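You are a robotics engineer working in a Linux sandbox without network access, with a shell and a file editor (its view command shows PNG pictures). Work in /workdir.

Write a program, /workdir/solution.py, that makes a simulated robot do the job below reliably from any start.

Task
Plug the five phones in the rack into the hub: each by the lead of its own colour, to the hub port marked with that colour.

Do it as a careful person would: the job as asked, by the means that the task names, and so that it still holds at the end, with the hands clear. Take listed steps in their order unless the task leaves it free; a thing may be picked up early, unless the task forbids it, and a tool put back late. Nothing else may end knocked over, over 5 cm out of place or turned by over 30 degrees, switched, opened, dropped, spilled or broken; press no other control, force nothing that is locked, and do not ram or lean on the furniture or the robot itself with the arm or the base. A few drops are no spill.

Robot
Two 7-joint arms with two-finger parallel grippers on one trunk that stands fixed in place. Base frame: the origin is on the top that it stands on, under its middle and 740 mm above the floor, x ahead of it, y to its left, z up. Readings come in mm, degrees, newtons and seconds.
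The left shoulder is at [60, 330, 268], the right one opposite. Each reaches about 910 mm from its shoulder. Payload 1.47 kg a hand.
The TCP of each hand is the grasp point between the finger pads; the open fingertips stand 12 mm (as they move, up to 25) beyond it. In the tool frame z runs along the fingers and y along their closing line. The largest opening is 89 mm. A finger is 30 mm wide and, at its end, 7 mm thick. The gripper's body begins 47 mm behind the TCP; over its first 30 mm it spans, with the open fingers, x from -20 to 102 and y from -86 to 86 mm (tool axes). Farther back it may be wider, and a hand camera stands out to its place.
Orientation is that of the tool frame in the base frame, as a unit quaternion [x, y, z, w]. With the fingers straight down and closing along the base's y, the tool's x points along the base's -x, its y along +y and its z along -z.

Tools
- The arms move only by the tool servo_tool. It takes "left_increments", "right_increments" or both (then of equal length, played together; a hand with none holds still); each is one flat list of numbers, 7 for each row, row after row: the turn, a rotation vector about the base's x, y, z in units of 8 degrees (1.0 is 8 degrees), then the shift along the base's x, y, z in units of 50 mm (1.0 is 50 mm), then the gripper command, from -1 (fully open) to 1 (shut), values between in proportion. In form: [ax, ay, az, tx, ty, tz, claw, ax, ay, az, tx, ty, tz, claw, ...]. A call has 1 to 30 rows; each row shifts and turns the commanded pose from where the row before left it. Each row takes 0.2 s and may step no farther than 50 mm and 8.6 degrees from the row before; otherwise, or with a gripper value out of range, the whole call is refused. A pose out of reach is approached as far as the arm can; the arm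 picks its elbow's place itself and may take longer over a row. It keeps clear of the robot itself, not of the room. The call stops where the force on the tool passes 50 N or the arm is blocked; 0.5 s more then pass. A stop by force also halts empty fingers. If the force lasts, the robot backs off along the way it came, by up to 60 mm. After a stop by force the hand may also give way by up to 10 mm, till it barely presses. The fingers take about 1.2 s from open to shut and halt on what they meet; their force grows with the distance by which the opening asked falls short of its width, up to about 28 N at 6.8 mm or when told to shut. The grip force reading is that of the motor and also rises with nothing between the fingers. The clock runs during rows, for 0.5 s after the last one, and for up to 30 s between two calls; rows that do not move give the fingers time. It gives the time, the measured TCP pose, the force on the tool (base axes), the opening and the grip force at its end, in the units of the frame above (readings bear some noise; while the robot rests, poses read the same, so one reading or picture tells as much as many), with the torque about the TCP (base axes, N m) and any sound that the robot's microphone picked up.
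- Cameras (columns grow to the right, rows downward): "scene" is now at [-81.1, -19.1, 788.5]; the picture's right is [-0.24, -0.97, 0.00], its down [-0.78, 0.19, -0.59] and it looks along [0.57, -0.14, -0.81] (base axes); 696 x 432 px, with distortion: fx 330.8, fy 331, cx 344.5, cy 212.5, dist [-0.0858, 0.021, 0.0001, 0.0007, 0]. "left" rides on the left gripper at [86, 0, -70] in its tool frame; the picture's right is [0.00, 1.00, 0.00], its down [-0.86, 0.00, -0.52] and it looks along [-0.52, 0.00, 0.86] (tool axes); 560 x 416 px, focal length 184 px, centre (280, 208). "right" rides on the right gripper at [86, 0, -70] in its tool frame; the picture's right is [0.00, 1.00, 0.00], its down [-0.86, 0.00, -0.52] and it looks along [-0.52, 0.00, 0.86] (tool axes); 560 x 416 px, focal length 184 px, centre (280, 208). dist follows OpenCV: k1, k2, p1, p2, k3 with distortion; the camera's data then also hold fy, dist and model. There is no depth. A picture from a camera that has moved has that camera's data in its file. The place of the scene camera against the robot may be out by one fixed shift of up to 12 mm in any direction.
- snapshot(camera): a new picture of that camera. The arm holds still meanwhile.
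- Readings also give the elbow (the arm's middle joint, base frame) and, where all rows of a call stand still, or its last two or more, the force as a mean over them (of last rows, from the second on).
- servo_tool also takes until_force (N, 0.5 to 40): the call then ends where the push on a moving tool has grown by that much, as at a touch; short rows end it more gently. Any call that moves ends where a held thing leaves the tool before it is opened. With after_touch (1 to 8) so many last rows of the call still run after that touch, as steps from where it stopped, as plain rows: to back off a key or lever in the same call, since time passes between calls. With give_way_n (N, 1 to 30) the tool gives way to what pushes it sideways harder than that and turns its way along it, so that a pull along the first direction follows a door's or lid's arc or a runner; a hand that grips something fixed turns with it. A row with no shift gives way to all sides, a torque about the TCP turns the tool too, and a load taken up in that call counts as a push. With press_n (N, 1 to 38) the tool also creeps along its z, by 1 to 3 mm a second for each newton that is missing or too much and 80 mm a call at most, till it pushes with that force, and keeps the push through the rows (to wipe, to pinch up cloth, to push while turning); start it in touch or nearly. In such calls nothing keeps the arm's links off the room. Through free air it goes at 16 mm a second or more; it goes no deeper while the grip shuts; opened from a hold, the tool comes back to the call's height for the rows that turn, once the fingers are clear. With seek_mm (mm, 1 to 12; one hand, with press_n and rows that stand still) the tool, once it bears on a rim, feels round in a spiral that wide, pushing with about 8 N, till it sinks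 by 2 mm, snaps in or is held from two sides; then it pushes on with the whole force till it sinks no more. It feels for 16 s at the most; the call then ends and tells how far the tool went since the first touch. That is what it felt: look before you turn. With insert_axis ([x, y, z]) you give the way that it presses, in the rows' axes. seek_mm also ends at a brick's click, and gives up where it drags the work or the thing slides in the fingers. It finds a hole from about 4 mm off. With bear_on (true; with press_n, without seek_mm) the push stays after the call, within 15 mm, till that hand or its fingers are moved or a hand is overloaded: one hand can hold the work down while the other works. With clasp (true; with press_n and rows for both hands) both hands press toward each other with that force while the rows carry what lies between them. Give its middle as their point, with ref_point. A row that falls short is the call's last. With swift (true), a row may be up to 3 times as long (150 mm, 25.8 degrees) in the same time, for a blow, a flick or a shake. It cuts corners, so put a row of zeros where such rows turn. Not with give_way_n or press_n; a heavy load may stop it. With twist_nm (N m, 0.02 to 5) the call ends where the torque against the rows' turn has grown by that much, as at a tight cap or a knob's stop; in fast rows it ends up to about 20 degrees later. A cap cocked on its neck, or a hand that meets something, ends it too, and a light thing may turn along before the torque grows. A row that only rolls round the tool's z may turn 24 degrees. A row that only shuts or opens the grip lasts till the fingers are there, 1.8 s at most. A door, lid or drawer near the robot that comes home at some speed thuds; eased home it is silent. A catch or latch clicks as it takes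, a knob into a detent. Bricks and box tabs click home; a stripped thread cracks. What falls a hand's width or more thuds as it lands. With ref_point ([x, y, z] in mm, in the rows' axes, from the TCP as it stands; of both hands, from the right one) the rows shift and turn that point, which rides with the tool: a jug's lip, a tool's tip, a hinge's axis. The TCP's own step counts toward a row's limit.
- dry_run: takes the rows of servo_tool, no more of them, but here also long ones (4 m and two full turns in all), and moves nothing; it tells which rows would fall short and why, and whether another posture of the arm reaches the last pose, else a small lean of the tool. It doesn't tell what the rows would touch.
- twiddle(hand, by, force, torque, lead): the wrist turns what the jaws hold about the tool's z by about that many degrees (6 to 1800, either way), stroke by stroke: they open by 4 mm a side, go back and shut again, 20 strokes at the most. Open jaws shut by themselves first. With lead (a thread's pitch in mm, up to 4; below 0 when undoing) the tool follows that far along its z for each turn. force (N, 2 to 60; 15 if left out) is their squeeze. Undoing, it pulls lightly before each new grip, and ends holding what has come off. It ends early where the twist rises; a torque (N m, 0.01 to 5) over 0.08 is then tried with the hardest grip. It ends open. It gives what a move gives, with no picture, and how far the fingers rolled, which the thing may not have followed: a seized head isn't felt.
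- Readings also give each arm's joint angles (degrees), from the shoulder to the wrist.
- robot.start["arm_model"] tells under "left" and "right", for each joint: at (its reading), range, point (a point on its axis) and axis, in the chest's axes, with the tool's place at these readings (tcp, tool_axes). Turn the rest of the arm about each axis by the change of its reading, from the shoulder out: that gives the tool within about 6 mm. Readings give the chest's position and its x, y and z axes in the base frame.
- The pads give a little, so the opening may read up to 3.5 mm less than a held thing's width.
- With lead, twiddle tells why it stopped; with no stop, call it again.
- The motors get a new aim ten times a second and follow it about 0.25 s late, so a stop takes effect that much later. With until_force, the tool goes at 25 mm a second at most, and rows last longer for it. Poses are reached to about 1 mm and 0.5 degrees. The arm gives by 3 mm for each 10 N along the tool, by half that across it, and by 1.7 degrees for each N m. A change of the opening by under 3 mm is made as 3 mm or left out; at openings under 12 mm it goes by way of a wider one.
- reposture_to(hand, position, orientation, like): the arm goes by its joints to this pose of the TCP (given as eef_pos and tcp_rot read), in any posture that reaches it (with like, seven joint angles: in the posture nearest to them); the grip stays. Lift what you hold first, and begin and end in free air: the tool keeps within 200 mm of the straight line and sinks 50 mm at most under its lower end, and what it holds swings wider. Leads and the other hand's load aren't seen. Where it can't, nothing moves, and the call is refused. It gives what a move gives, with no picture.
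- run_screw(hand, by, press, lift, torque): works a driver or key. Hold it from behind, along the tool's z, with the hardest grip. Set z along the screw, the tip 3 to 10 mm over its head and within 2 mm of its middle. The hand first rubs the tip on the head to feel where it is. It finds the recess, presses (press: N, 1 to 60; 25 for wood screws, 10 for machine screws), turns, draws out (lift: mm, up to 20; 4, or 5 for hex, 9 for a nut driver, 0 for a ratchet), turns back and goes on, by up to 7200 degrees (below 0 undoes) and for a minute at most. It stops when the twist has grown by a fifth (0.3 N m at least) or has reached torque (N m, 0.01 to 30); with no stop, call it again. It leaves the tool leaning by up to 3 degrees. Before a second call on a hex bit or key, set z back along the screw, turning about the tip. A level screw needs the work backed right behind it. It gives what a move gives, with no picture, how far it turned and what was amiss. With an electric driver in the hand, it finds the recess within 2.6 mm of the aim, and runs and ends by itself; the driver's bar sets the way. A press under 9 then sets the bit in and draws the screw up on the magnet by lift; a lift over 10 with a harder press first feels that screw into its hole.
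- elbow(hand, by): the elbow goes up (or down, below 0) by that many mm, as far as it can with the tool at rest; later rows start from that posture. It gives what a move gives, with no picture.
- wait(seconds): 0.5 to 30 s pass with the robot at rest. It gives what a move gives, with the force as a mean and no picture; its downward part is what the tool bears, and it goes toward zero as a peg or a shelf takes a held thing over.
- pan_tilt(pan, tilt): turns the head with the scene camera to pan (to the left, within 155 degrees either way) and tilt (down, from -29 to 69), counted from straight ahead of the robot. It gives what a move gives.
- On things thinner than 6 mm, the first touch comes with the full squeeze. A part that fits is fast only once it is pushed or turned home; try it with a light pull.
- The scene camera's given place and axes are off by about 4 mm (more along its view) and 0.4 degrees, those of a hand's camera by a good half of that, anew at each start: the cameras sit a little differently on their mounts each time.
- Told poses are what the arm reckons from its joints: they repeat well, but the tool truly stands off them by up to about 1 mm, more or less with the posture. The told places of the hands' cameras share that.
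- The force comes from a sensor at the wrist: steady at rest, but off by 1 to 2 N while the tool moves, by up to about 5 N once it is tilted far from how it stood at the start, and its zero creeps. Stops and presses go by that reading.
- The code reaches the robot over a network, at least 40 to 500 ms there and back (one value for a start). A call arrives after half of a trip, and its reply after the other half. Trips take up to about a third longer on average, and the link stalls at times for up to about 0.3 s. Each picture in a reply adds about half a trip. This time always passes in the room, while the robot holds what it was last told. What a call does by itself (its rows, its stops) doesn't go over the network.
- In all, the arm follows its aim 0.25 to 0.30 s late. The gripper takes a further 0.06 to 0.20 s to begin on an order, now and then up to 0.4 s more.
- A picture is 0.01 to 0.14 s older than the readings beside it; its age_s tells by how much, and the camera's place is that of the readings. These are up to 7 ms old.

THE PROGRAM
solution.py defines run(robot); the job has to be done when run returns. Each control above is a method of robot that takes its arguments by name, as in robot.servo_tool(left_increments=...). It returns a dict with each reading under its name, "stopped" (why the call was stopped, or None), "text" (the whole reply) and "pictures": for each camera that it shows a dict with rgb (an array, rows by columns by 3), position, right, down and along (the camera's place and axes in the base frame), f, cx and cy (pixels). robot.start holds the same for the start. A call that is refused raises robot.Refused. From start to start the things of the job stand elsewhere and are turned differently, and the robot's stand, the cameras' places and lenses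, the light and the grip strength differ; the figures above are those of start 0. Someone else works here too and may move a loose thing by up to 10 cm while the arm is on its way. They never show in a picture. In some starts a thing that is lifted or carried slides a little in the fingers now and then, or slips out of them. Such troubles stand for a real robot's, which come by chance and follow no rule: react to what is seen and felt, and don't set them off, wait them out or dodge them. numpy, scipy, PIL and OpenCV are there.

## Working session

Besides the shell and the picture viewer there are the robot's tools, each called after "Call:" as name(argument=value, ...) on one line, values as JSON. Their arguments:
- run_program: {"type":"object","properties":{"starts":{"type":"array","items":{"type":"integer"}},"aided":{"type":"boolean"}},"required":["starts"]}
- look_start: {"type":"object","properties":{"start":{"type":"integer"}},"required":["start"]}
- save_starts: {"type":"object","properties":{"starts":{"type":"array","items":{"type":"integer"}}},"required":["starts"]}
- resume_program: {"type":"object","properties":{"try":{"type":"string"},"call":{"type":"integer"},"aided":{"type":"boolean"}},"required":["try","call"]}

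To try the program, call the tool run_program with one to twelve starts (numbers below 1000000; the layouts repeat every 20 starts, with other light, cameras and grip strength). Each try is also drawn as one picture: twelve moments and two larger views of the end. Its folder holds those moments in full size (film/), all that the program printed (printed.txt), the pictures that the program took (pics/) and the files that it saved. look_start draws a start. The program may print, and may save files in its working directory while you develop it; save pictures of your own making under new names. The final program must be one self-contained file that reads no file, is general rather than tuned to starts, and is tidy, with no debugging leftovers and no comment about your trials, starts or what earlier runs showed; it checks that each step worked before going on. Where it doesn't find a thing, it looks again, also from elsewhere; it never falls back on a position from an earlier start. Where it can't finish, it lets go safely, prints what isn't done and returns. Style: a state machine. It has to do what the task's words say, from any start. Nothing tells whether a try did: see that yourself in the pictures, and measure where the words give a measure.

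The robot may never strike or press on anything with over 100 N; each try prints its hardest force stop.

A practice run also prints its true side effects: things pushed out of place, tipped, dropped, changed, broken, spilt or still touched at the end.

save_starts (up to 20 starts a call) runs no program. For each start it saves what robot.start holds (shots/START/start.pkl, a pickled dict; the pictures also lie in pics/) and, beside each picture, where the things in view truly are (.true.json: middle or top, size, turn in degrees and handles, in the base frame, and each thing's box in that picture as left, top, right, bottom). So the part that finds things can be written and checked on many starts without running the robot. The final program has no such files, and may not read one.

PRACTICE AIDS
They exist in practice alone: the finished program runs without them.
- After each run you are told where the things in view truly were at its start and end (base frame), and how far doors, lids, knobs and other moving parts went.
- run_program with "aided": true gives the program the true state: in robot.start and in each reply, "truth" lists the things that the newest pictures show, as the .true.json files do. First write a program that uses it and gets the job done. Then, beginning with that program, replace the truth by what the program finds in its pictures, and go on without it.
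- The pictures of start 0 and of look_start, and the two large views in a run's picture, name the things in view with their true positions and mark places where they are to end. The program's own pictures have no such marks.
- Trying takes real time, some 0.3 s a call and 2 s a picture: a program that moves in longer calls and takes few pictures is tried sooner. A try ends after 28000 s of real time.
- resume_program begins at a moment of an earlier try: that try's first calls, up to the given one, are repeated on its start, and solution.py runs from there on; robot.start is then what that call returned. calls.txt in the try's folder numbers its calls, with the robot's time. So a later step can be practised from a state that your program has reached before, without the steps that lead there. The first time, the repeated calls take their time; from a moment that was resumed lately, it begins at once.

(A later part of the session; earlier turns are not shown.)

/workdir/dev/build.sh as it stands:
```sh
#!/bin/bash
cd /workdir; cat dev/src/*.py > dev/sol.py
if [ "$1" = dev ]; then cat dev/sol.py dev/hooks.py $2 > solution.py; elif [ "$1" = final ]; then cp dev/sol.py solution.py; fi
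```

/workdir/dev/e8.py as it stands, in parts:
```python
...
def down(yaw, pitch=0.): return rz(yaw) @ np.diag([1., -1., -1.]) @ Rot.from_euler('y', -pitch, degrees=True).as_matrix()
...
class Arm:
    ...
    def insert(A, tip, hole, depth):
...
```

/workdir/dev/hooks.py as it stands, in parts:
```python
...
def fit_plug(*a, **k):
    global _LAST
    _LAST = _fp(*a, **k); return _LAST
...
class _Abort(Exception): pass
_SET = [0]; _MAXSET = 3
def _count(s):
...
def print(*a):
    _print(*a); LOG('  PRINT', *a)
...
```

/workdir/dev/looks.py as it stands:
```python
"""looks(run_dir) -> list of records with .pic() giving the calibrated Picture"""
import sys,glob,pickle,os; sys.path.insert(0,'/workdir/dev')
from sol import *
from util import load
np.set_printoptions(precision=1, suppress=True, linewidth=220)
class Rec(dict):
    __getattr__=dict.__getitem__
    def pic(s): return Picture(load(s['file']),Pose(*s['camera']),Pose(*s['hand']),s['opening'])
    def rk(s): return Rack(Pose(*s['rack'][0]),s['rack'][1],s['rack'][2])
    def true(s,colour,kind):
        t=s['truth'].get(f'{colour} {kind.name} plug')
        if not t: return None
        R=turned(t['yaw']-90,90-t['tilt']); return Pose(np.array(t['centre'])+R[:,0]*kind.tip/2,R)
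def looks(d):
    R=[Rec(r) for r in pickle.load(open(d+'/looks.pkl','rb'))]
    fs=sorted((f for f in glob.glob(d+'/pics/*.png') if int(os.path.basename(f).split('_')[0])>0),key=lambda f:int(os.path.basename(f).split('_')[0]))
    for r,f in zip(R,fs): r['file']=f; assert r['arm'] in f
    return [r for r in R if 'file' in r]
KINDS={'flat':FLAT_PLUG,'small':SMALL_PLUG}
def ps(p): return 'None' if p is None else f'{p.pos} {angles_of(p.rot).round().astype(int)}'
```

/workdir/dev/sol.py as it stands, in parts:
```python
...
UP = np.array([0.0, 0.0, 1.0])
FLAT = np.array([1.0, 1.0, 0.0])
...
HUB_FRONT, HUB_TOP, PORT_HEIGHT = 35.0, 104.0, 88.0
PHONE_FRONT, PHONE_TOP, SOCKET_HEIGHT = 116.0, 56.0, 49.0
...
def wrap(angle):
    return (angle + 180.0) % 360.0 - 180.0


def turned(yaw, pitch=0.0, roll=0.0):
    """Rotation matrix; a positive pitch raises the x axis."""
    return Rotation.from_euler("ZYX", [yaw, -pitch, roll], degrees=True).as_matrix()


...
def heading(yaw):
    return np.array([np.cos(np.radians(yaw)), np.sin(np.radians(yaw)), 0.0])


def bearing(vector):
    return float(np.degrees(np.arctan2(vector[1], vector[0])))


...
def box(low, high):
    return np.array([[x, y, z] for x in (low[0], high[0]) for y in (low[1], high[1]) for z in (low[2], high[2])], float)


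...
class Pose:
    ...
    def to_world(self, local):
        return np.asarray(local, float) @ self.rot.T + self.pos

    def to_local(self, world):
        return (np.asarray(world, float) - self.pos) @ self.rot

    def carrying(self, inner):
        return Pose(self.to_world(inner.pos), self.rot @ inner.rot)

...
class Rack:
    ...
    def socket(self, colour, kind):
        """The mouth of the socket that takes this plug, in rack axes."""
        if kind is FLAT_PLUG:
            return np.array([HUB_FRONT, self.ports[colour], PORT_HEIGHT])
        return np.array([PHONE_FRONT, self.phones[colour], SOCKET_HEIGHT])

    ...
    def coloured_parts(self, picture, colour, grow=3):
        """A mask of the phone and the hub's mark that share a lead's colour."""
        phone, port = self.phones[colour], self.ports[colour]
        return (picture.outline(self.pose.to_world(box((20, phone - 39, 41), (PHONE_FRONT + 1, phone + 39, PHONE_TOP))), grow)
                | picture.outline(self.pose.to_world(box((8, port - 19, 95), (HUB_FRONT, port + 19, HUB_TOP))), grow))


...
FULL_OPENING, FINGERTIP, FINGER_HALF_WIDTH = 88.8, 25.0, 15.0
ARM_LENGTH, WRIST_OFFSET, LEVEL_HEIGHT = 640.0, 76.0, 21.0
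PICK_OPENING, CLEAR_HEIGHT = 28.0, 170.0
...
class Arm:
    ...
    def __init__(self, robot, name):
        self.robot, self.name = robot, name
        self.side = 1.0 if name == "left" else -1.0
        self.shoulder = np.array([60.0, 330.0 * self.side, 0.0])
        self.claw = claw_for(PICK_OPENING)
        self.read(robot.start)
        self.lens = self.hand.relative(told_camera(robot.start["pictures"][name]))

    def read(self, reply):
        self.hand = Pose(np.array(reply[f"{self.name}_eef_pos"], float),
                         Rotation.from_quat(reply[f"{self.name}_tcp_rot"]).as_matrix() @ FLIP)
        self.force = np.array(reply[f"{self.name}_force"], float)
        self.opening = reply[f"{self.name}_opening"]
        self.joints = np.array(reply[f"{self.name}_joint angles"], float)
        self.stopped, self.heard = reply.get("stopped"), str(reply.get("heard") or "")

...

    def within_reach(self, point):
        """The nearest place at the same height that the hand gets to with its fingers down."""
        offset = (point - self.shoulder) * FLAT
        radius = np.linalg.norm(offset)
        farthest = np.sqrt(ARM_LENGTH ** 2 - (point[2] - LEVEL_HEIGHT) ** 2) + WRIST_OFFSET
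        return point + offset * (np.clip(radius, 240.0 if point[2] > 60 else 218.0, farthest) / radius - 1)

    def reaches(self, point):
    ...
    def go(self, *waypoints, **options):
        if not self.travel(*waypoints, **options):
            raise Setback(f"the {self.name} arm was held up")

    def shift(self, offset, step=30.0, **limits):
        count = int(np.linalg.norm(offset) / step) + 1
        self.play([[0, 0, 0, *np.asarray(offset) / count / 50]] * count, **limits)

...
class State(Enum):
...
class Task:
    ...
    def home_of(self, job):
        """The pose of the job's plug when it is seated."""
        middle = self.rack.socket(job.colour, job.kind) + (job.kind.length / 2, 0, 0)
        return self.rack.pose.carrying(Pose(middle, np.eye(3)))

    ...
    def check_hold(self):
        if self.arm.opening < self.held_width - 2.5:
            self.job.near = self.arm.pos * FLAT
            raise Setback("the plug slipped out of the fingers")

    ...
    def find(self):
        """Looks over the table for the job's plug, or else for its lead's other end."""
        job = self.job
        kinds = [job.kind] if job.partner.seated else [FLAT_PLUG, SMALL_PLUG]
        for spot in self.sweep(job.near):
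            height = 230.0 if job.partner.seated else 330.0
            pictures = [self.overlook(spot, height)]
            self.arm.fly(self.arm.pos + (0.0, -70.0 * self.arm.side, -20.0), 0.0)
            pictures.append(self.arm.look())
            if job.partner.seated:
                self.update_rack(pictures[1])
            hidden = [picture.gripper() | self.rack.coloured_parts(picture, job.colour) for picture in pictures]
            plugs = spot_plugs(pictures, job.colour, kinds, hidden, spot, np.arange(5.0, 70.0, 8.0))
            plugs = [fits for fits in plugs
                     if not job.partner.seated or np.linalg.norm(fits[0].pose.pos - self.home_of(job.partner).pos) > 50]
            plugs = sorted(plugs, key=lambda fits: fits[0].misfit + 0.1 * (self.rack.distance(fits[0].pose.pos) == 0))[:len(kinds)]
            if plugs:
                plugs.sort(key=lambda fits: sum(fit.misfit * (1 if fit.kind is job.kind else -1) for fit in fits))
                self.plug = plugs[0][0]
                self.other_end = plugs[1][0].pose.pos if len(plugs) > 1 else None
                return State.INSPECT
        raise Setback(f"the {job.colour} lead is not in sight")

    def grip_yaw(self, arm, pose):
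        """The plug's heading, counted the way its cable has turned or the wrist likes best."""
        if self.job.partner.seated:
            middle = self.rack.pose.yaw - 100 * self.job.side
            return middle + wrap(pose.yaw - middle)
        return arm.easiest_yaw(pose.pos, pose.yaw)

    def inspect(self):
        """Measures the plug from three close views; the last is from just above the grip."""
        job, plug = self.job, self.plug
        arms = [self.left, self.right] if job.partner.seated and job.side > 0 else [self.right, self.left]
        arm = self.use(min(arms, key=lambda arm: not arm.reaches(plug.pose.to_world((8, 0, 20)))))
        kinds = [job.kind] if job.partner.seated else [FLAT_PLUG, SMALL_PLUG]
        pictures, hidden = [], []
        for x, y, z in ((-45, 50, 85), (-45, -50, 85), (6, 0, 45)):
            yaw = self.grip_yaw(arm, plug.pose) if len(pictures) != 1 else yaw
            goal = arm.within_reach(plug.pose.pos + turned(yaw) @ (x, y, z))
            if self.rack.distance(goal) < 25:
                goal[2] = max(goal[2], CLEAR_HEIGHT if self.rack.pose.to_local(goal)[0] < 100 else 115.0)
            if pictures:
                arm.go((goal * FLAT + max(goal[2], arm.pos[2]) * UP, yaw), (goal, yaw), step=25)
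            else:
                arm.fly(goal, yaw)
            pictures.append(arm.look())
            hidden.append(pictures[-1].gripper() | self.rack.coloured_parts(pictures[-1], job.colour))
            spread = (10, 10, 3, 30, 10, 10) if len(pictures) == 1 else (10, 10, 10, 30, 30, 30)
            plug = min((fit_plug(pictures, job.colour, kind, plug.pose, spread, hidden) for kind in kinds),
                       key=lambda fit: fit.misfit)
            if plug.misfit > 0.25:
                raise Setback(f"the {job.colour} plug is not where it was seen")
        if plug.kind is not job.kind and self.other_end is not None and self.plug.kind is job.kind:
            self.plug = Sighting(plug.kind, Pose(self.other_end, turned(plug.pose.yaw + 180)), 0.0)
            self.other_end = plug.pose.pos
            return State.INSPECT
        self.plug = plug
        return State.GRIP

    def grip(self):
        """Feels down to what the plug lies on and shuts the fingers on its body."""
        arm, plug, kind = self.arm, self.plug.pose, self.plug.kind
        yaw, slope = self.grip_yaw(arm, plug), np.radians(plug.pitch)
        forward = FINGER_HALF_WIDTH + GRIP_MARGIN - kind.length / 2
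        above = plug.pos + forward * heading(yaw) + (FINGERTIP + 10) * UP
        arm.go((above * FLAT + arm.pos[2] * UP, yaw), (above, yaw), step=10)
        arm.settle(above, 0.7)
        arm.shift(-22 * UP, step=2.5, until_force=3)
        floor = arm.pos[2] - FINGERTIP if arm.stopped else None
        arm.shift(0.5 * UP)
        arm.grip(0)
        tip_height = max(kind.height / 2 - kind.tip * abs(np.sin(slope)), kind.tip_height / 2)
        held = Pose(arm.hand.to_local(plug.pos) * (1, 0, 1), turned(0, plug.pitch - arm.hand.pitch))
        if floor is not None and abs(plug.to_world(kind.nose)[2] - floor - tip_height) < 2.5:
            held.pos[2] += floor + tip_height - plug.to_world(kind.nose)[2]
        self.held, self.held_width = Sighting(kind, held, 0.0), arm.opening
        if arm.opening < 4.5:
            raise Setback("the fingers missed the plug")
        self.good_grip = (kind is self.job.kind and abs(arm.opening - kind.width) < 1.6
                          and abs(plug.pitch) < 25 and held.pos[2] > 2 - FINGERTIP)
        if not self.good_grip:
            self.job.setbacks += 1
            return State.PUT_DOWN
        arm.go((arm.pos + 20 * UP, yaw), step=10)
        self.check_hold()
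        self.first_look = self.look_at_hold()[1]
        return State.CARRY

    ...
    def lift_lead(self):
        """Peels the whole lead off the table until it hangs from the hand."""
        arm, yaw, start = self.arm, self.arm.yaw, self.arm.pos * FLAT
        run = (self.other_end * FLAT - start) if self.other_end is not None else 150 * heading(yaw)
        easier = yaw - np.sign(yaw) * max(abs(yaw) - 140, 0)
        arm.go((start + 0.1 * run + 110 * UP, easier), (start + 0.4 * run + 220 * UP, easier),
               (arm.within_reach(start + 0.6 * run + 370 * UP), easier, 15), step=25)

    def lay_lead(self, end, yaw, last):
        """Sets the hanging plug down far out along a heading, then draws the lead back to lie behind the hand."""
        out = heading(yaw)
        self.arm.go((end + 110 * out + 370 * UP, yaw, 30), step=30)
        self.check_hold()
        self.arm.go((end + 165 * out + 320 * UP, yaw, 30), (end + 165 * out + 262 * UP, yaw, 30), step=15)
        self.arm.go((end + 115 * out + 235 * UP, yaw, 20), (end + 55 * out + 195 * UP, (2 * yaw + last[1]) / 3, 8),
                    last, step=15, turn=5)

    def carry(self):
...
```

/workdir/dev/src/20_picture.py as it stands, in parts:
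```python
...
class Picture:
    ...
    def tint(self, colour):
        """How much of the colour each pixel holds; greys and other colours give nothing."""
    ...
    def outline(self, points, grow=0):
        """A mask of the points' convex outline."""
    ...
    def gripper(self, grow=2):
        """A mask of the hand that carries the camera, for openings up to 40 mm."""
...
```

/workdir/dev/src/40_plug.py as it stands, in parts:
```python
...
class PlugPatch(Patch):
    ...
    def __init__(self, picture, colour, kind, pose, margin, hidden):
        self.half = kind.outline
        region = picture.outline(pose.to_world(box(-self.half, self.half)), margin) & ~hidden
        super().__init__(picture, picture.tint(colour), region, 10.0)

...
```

View /tmp/m.png

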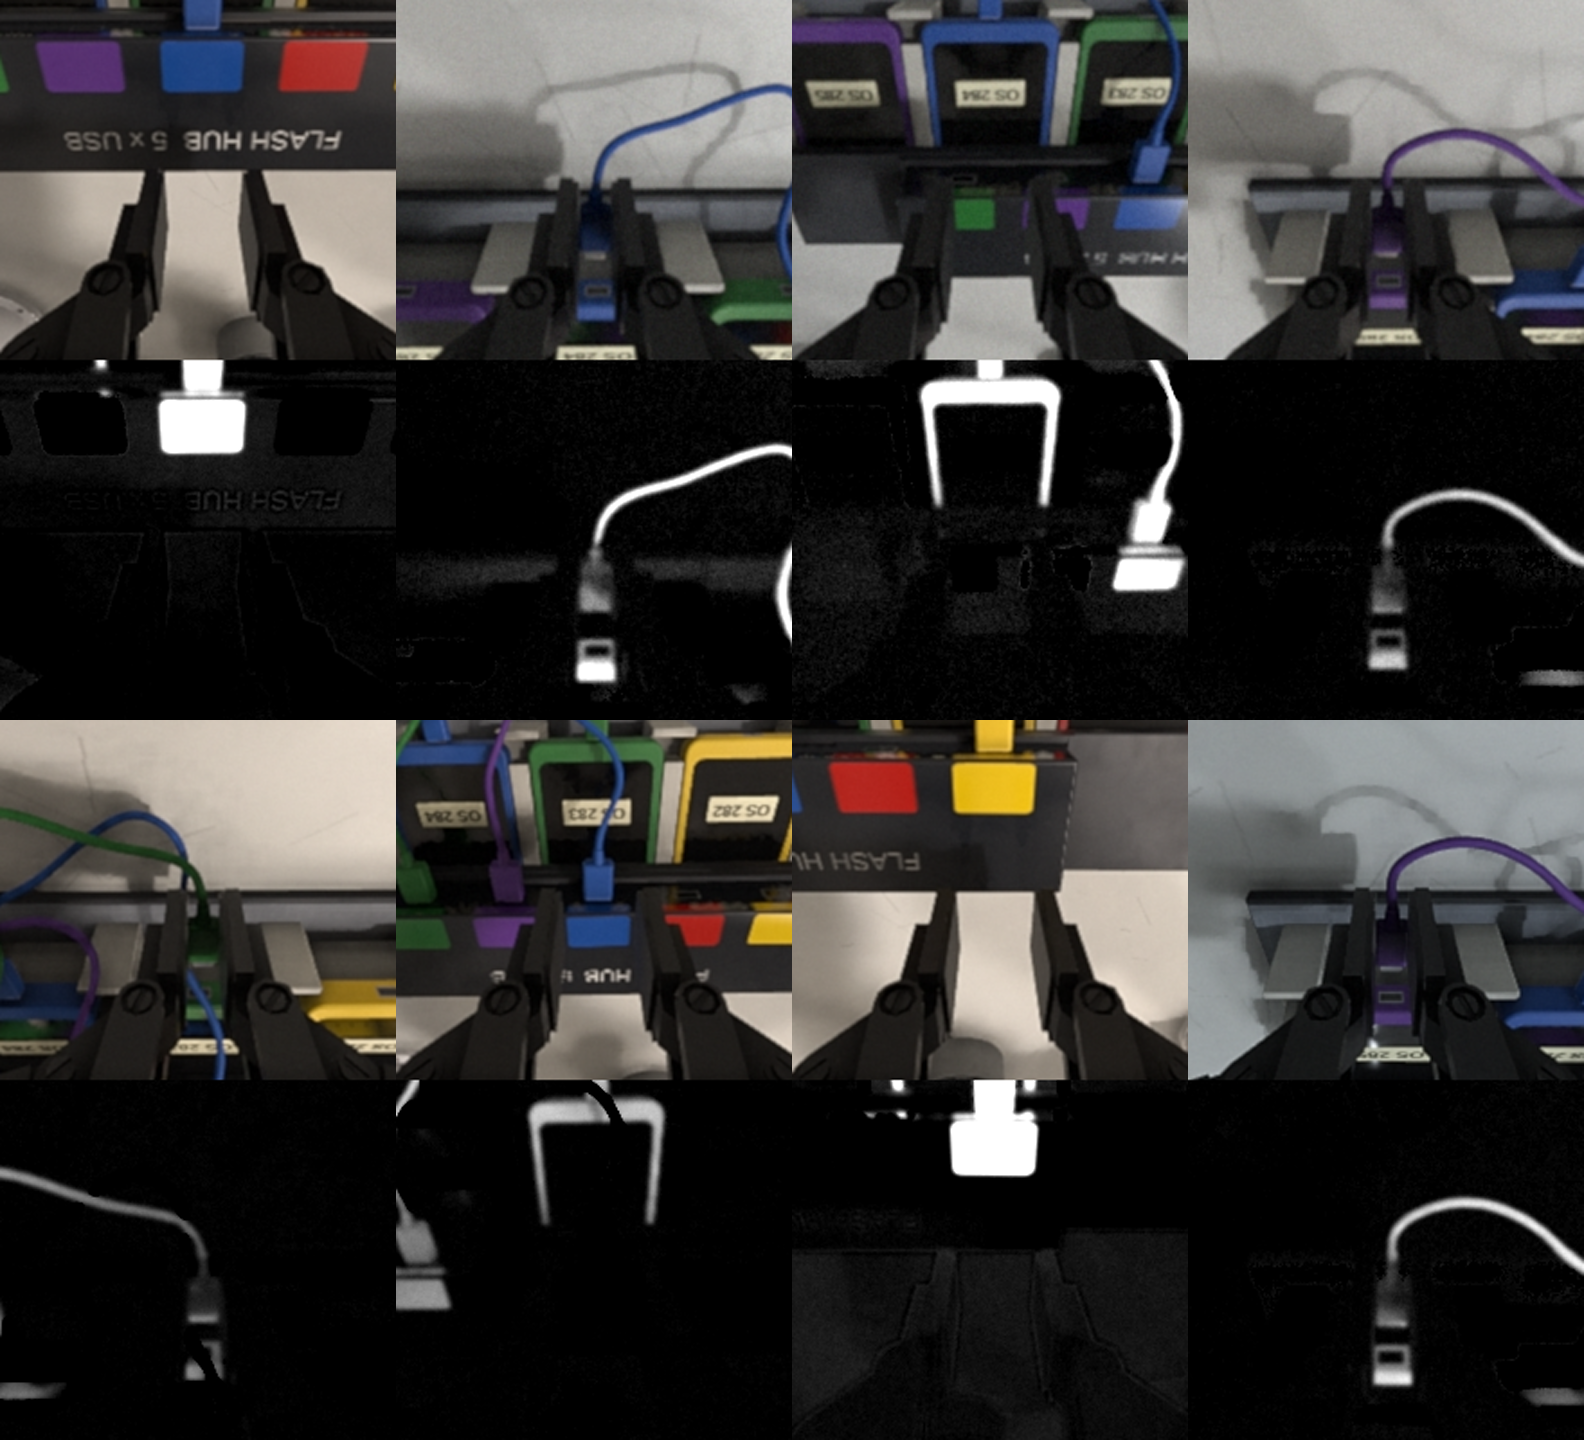

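```bash
cd /workdir && cat > dev/ed.py <<'EOF'
G,P,R,PL,A,I,T,H=[f'/workdir/dev/src/{n}.py' for n in ('10_geometry','20_picture','30_rack','40_plug','50_arm','60_insert','70_task')]+['/workdir/dev/hooks.py']
def sub(f,a,b):
    s=open(f).read(); assert s.count(a)==1,(f,a,s.count(a)); open(f,'w').write(s.replace(a,b))
EOF
python - <<'EOF'
import sys; sys.path.insert(0,'dev')
from ed import *
sub(R,'''        """A mask of the phone and the hub's mark that share a lead's colour."""
        phone, port = self.phones[colour], self.ports[colour]
        return (picture.outline(self.pose.to_world(box((20, phone - 39, 41), (PHONE_FRONT + 1, phone + 39, PHONE_TOP))), grow)
                | picture.outline(self.pose.to_world(box((8, port - 19, 95), (HUB_FRONT, port + 19, HUB_TOP))), grow))
''','''        """A mask of the rim of the phone's case and of the hub's mark that share a lead's colour."""
        phone, port = self.phones[colour], self.ports[colour]
        parts = [box((20, phone - 39, 41), (PHONE_FRONT, phone - 32, PHONE_TOP)),
                 box((20, phone + 32, 41), (PHONE_FRONT, phone + 39, PHONE_TOP)),
                 box((PHONE_FRONT - 12, phone - 39, 41), (PHONE_FRONT + 1, phone + 39, PHONE_TOP)),
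                 box((8, port - 19, 95), (HUB_FRONT, port + 19, HUB_TOP))]
        return np.any([picture.outline(self.pose.to_world(part), grow) for part in parts], axis=0)
''')
sub(PL,'picture.tint(colour), region, 10.0)','picture.tint(colour), region, 6.0)')
sub(A,'''ARM_LENGTH, WRIST_OFFSET, LEVEL_HEIGHT = 640.0, 76.0, 21.0''','''SHOULDER_HEIGHT, ARM_LENGTH, WRIST_HEIGHT, WRIST_OFFSET = 268.0, 638.0, 247.0, 76.0''')
sub(A,'''np.array([60.0, 330.0 * self.side, 0.0])
        self.claw''','''np.array([60.0, 330.0 * self.side, SHOULDER_HEIGHT])
        self.claw''')
sub(A,'''    def within_reach(self, point):
        """The nearest place at the same height that the hand gets to with its fingers down."""
        offset = (point - self.shoulder) * FLAT
        radius = np.linalg.norm(offset)
        farthest = np.sqrt(ARM_LENGTH ** 2 - (point[2] - LEVEL_HEIGHT) ** 2) + WRIST_OFFSET
        return point + offset * (np.clip(radius, 240.0 if point[2] > 60 else 218.0, farthest) / radius - 1)
''','''    def within_reach(self, point, yaw=0.0, pitch=0.0):
        """The nearest place at the same height that the hand gets to in this attitude."""
        outward, fingers = heading(bearing(point - self.shoulder)), turned(yaw, pitch)[:, 2]
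        point = point + outward * max((240.0 if point[2] > 60 else 218.0) - (point - self.shoulder) @ outward, 0.0)
        for _ in range(400):
            span = point + WRIST_HEIGHT * fingers - self.shoulder
            if np.hypot(np.linalg.norm(np.cross(span, fingers)) - WRIST_OFFSET, span @ fingers) < ARM_LENGTH:
                break
            point = point - 2.0 * outward
        return point
''')
sub(A,'''    def shift(self, offset''','''    def swing(self, *waypoints, **options):
        """Like go, but waypoints out of reach are drawn in toward the shoulder."""
        self.go(*[(self.within_reach(*waypoint), *waypoint[1:]) for waypoint in waypoints], **options)

    def shift(self, offset''')
sub(T,'''        arm.go((start + 0.1 * run + 110 * UP, easier), (start + 0.4 * run + 220 * UP, easier),
               (arm.within_reach(start + 0.6 * run + 370 * UP), easier, 15), step=25)''','''        guard = {} if self.good_grip else {"until_force": 4}
        arm.swing((start + 0.1 * run + 110 * UP, easier), (start + 0.4 * run + 220 * UP, easier),
                  (start + 0.6 * run + 370 * UP, easier, 15), step=25, **guard)''')
sub(T,'''        self.arm.go((end + 110 * out + 370 * UP, yaw, 30), step=30)
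        self.check_hold()
        self.arm.go((end + 165 * out + 320 * UP, yaw, 30), (end + 165 * out + 262 * UP, yaw, 30), step=15)
        self.arm.go((end + 115''','''        self.arm.swing((end + 130 * out + 370 * UP, yaw, 20), step=30)
        self.check_hold()
        self.arm.swing((end + 165 * out + 320 * UP, yaw, 30), (end + 165 * out + 262 * UP, yaw, 30), step=15)
        self.arm.swing((end + 115''')
sub(T,'''8),
                    last, step=15''','''8),
                       last, step=15''')
sub(T,'''            yaw = self.grip_yaw(arm, plug.pose) if len(pictures) != 1 else yaw
''','''            if len(pictures) != 1:
                yaw = arm.yaw + wrap(plug.pose.yaw - arm.yaw) if pictures else self.grip_yaw(arm, plug.pose)
''')
sub(T,'''        yaw, slope = self.grip_yaw(arm, plug), np.radians(plug.pitch)''','''        yaw, slope = arm.yaw + wrap(plug.yaw - arm.yaw), np.radians(plug.pitch)''')
sub(T,'''            if plugs:
                plugs.sort''','''            if any(np.linalg.norm(fits[0].pose.pos - self.home_of(job).pos) < 8 for fits in plugs):
                job.seated = True
                return State.CHOOSE
            if plugs:
                plugs.sort''')
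sub(H,'_MAXSET = 3','_MAXSET = 4')
EOF
bash dev/build.sh dev; cat > dev/t12.py <<'EOF'
from looks import *
for d in ('runs/013_start3','runs/013_start5'):
  for r in looks(d):
    if r.where[0]=='release':
        p=r.pic(); rack=r.rk(); c,k=r.job; k=KINDS[k]
        home=rack.pose.carrying(Pose(rack.socket(c,k)+(k.length/2,0,0),np.eye(3)))
        s=fit_plug([p],c,k,home,(5,2,0,0,0,0),[p.gripper()|rack.coloured_parts(p,c,0)])
        print(r.job,home.to_local(s.pose.pos),round(s.misfit,2),home.to_local(r.true(c,k).pos))
EOF
python dev/t12.py
```

```text
('blue', 'flat') [-0.7 -0.2  0. ] 0.08 [-0.3  0.1 -0.1]
('blue', 'small') [-0.4 -1.3  0. ] 0.09 [-0.6  0.2  0. ]
('purple', 'flat') [-0.2  0.3  0. ] 0.07 [ 0.3  0.2 -0.2]
('purple', 'small') [-0.9 -2.1  0. ] 0.08 [-0.7 -0.3 -0.1]
('green', 'flat') [-0.7 -0.4  0. ] 0.1 [-0.1  0.1 -0.1]
('green', 'small') [-2.1  0.5  0. ] 0.19 [-2.1  1.5 -0.1]
('yellow', 'flat') [-0.4  0.2  0. ] 0.1 [ 0.1  0.7 -0.1]
('blue', 'flat') [-0.  -0.9  0. ] 0.06 [ 0.7 -0.1 -0.2]
('blue', 'small') [ 0.2 -1.2  0. ] 0.08 [ 0.2 -1.3 -0.1]
('purple', 'flat') [-0.6 -0.2  0. ] 0.05 [0.3 0.4 0.1]
('purple', 'small') [0.9 0.  0. ] 0.06 [ 0.3  0.4 -0.1]
```

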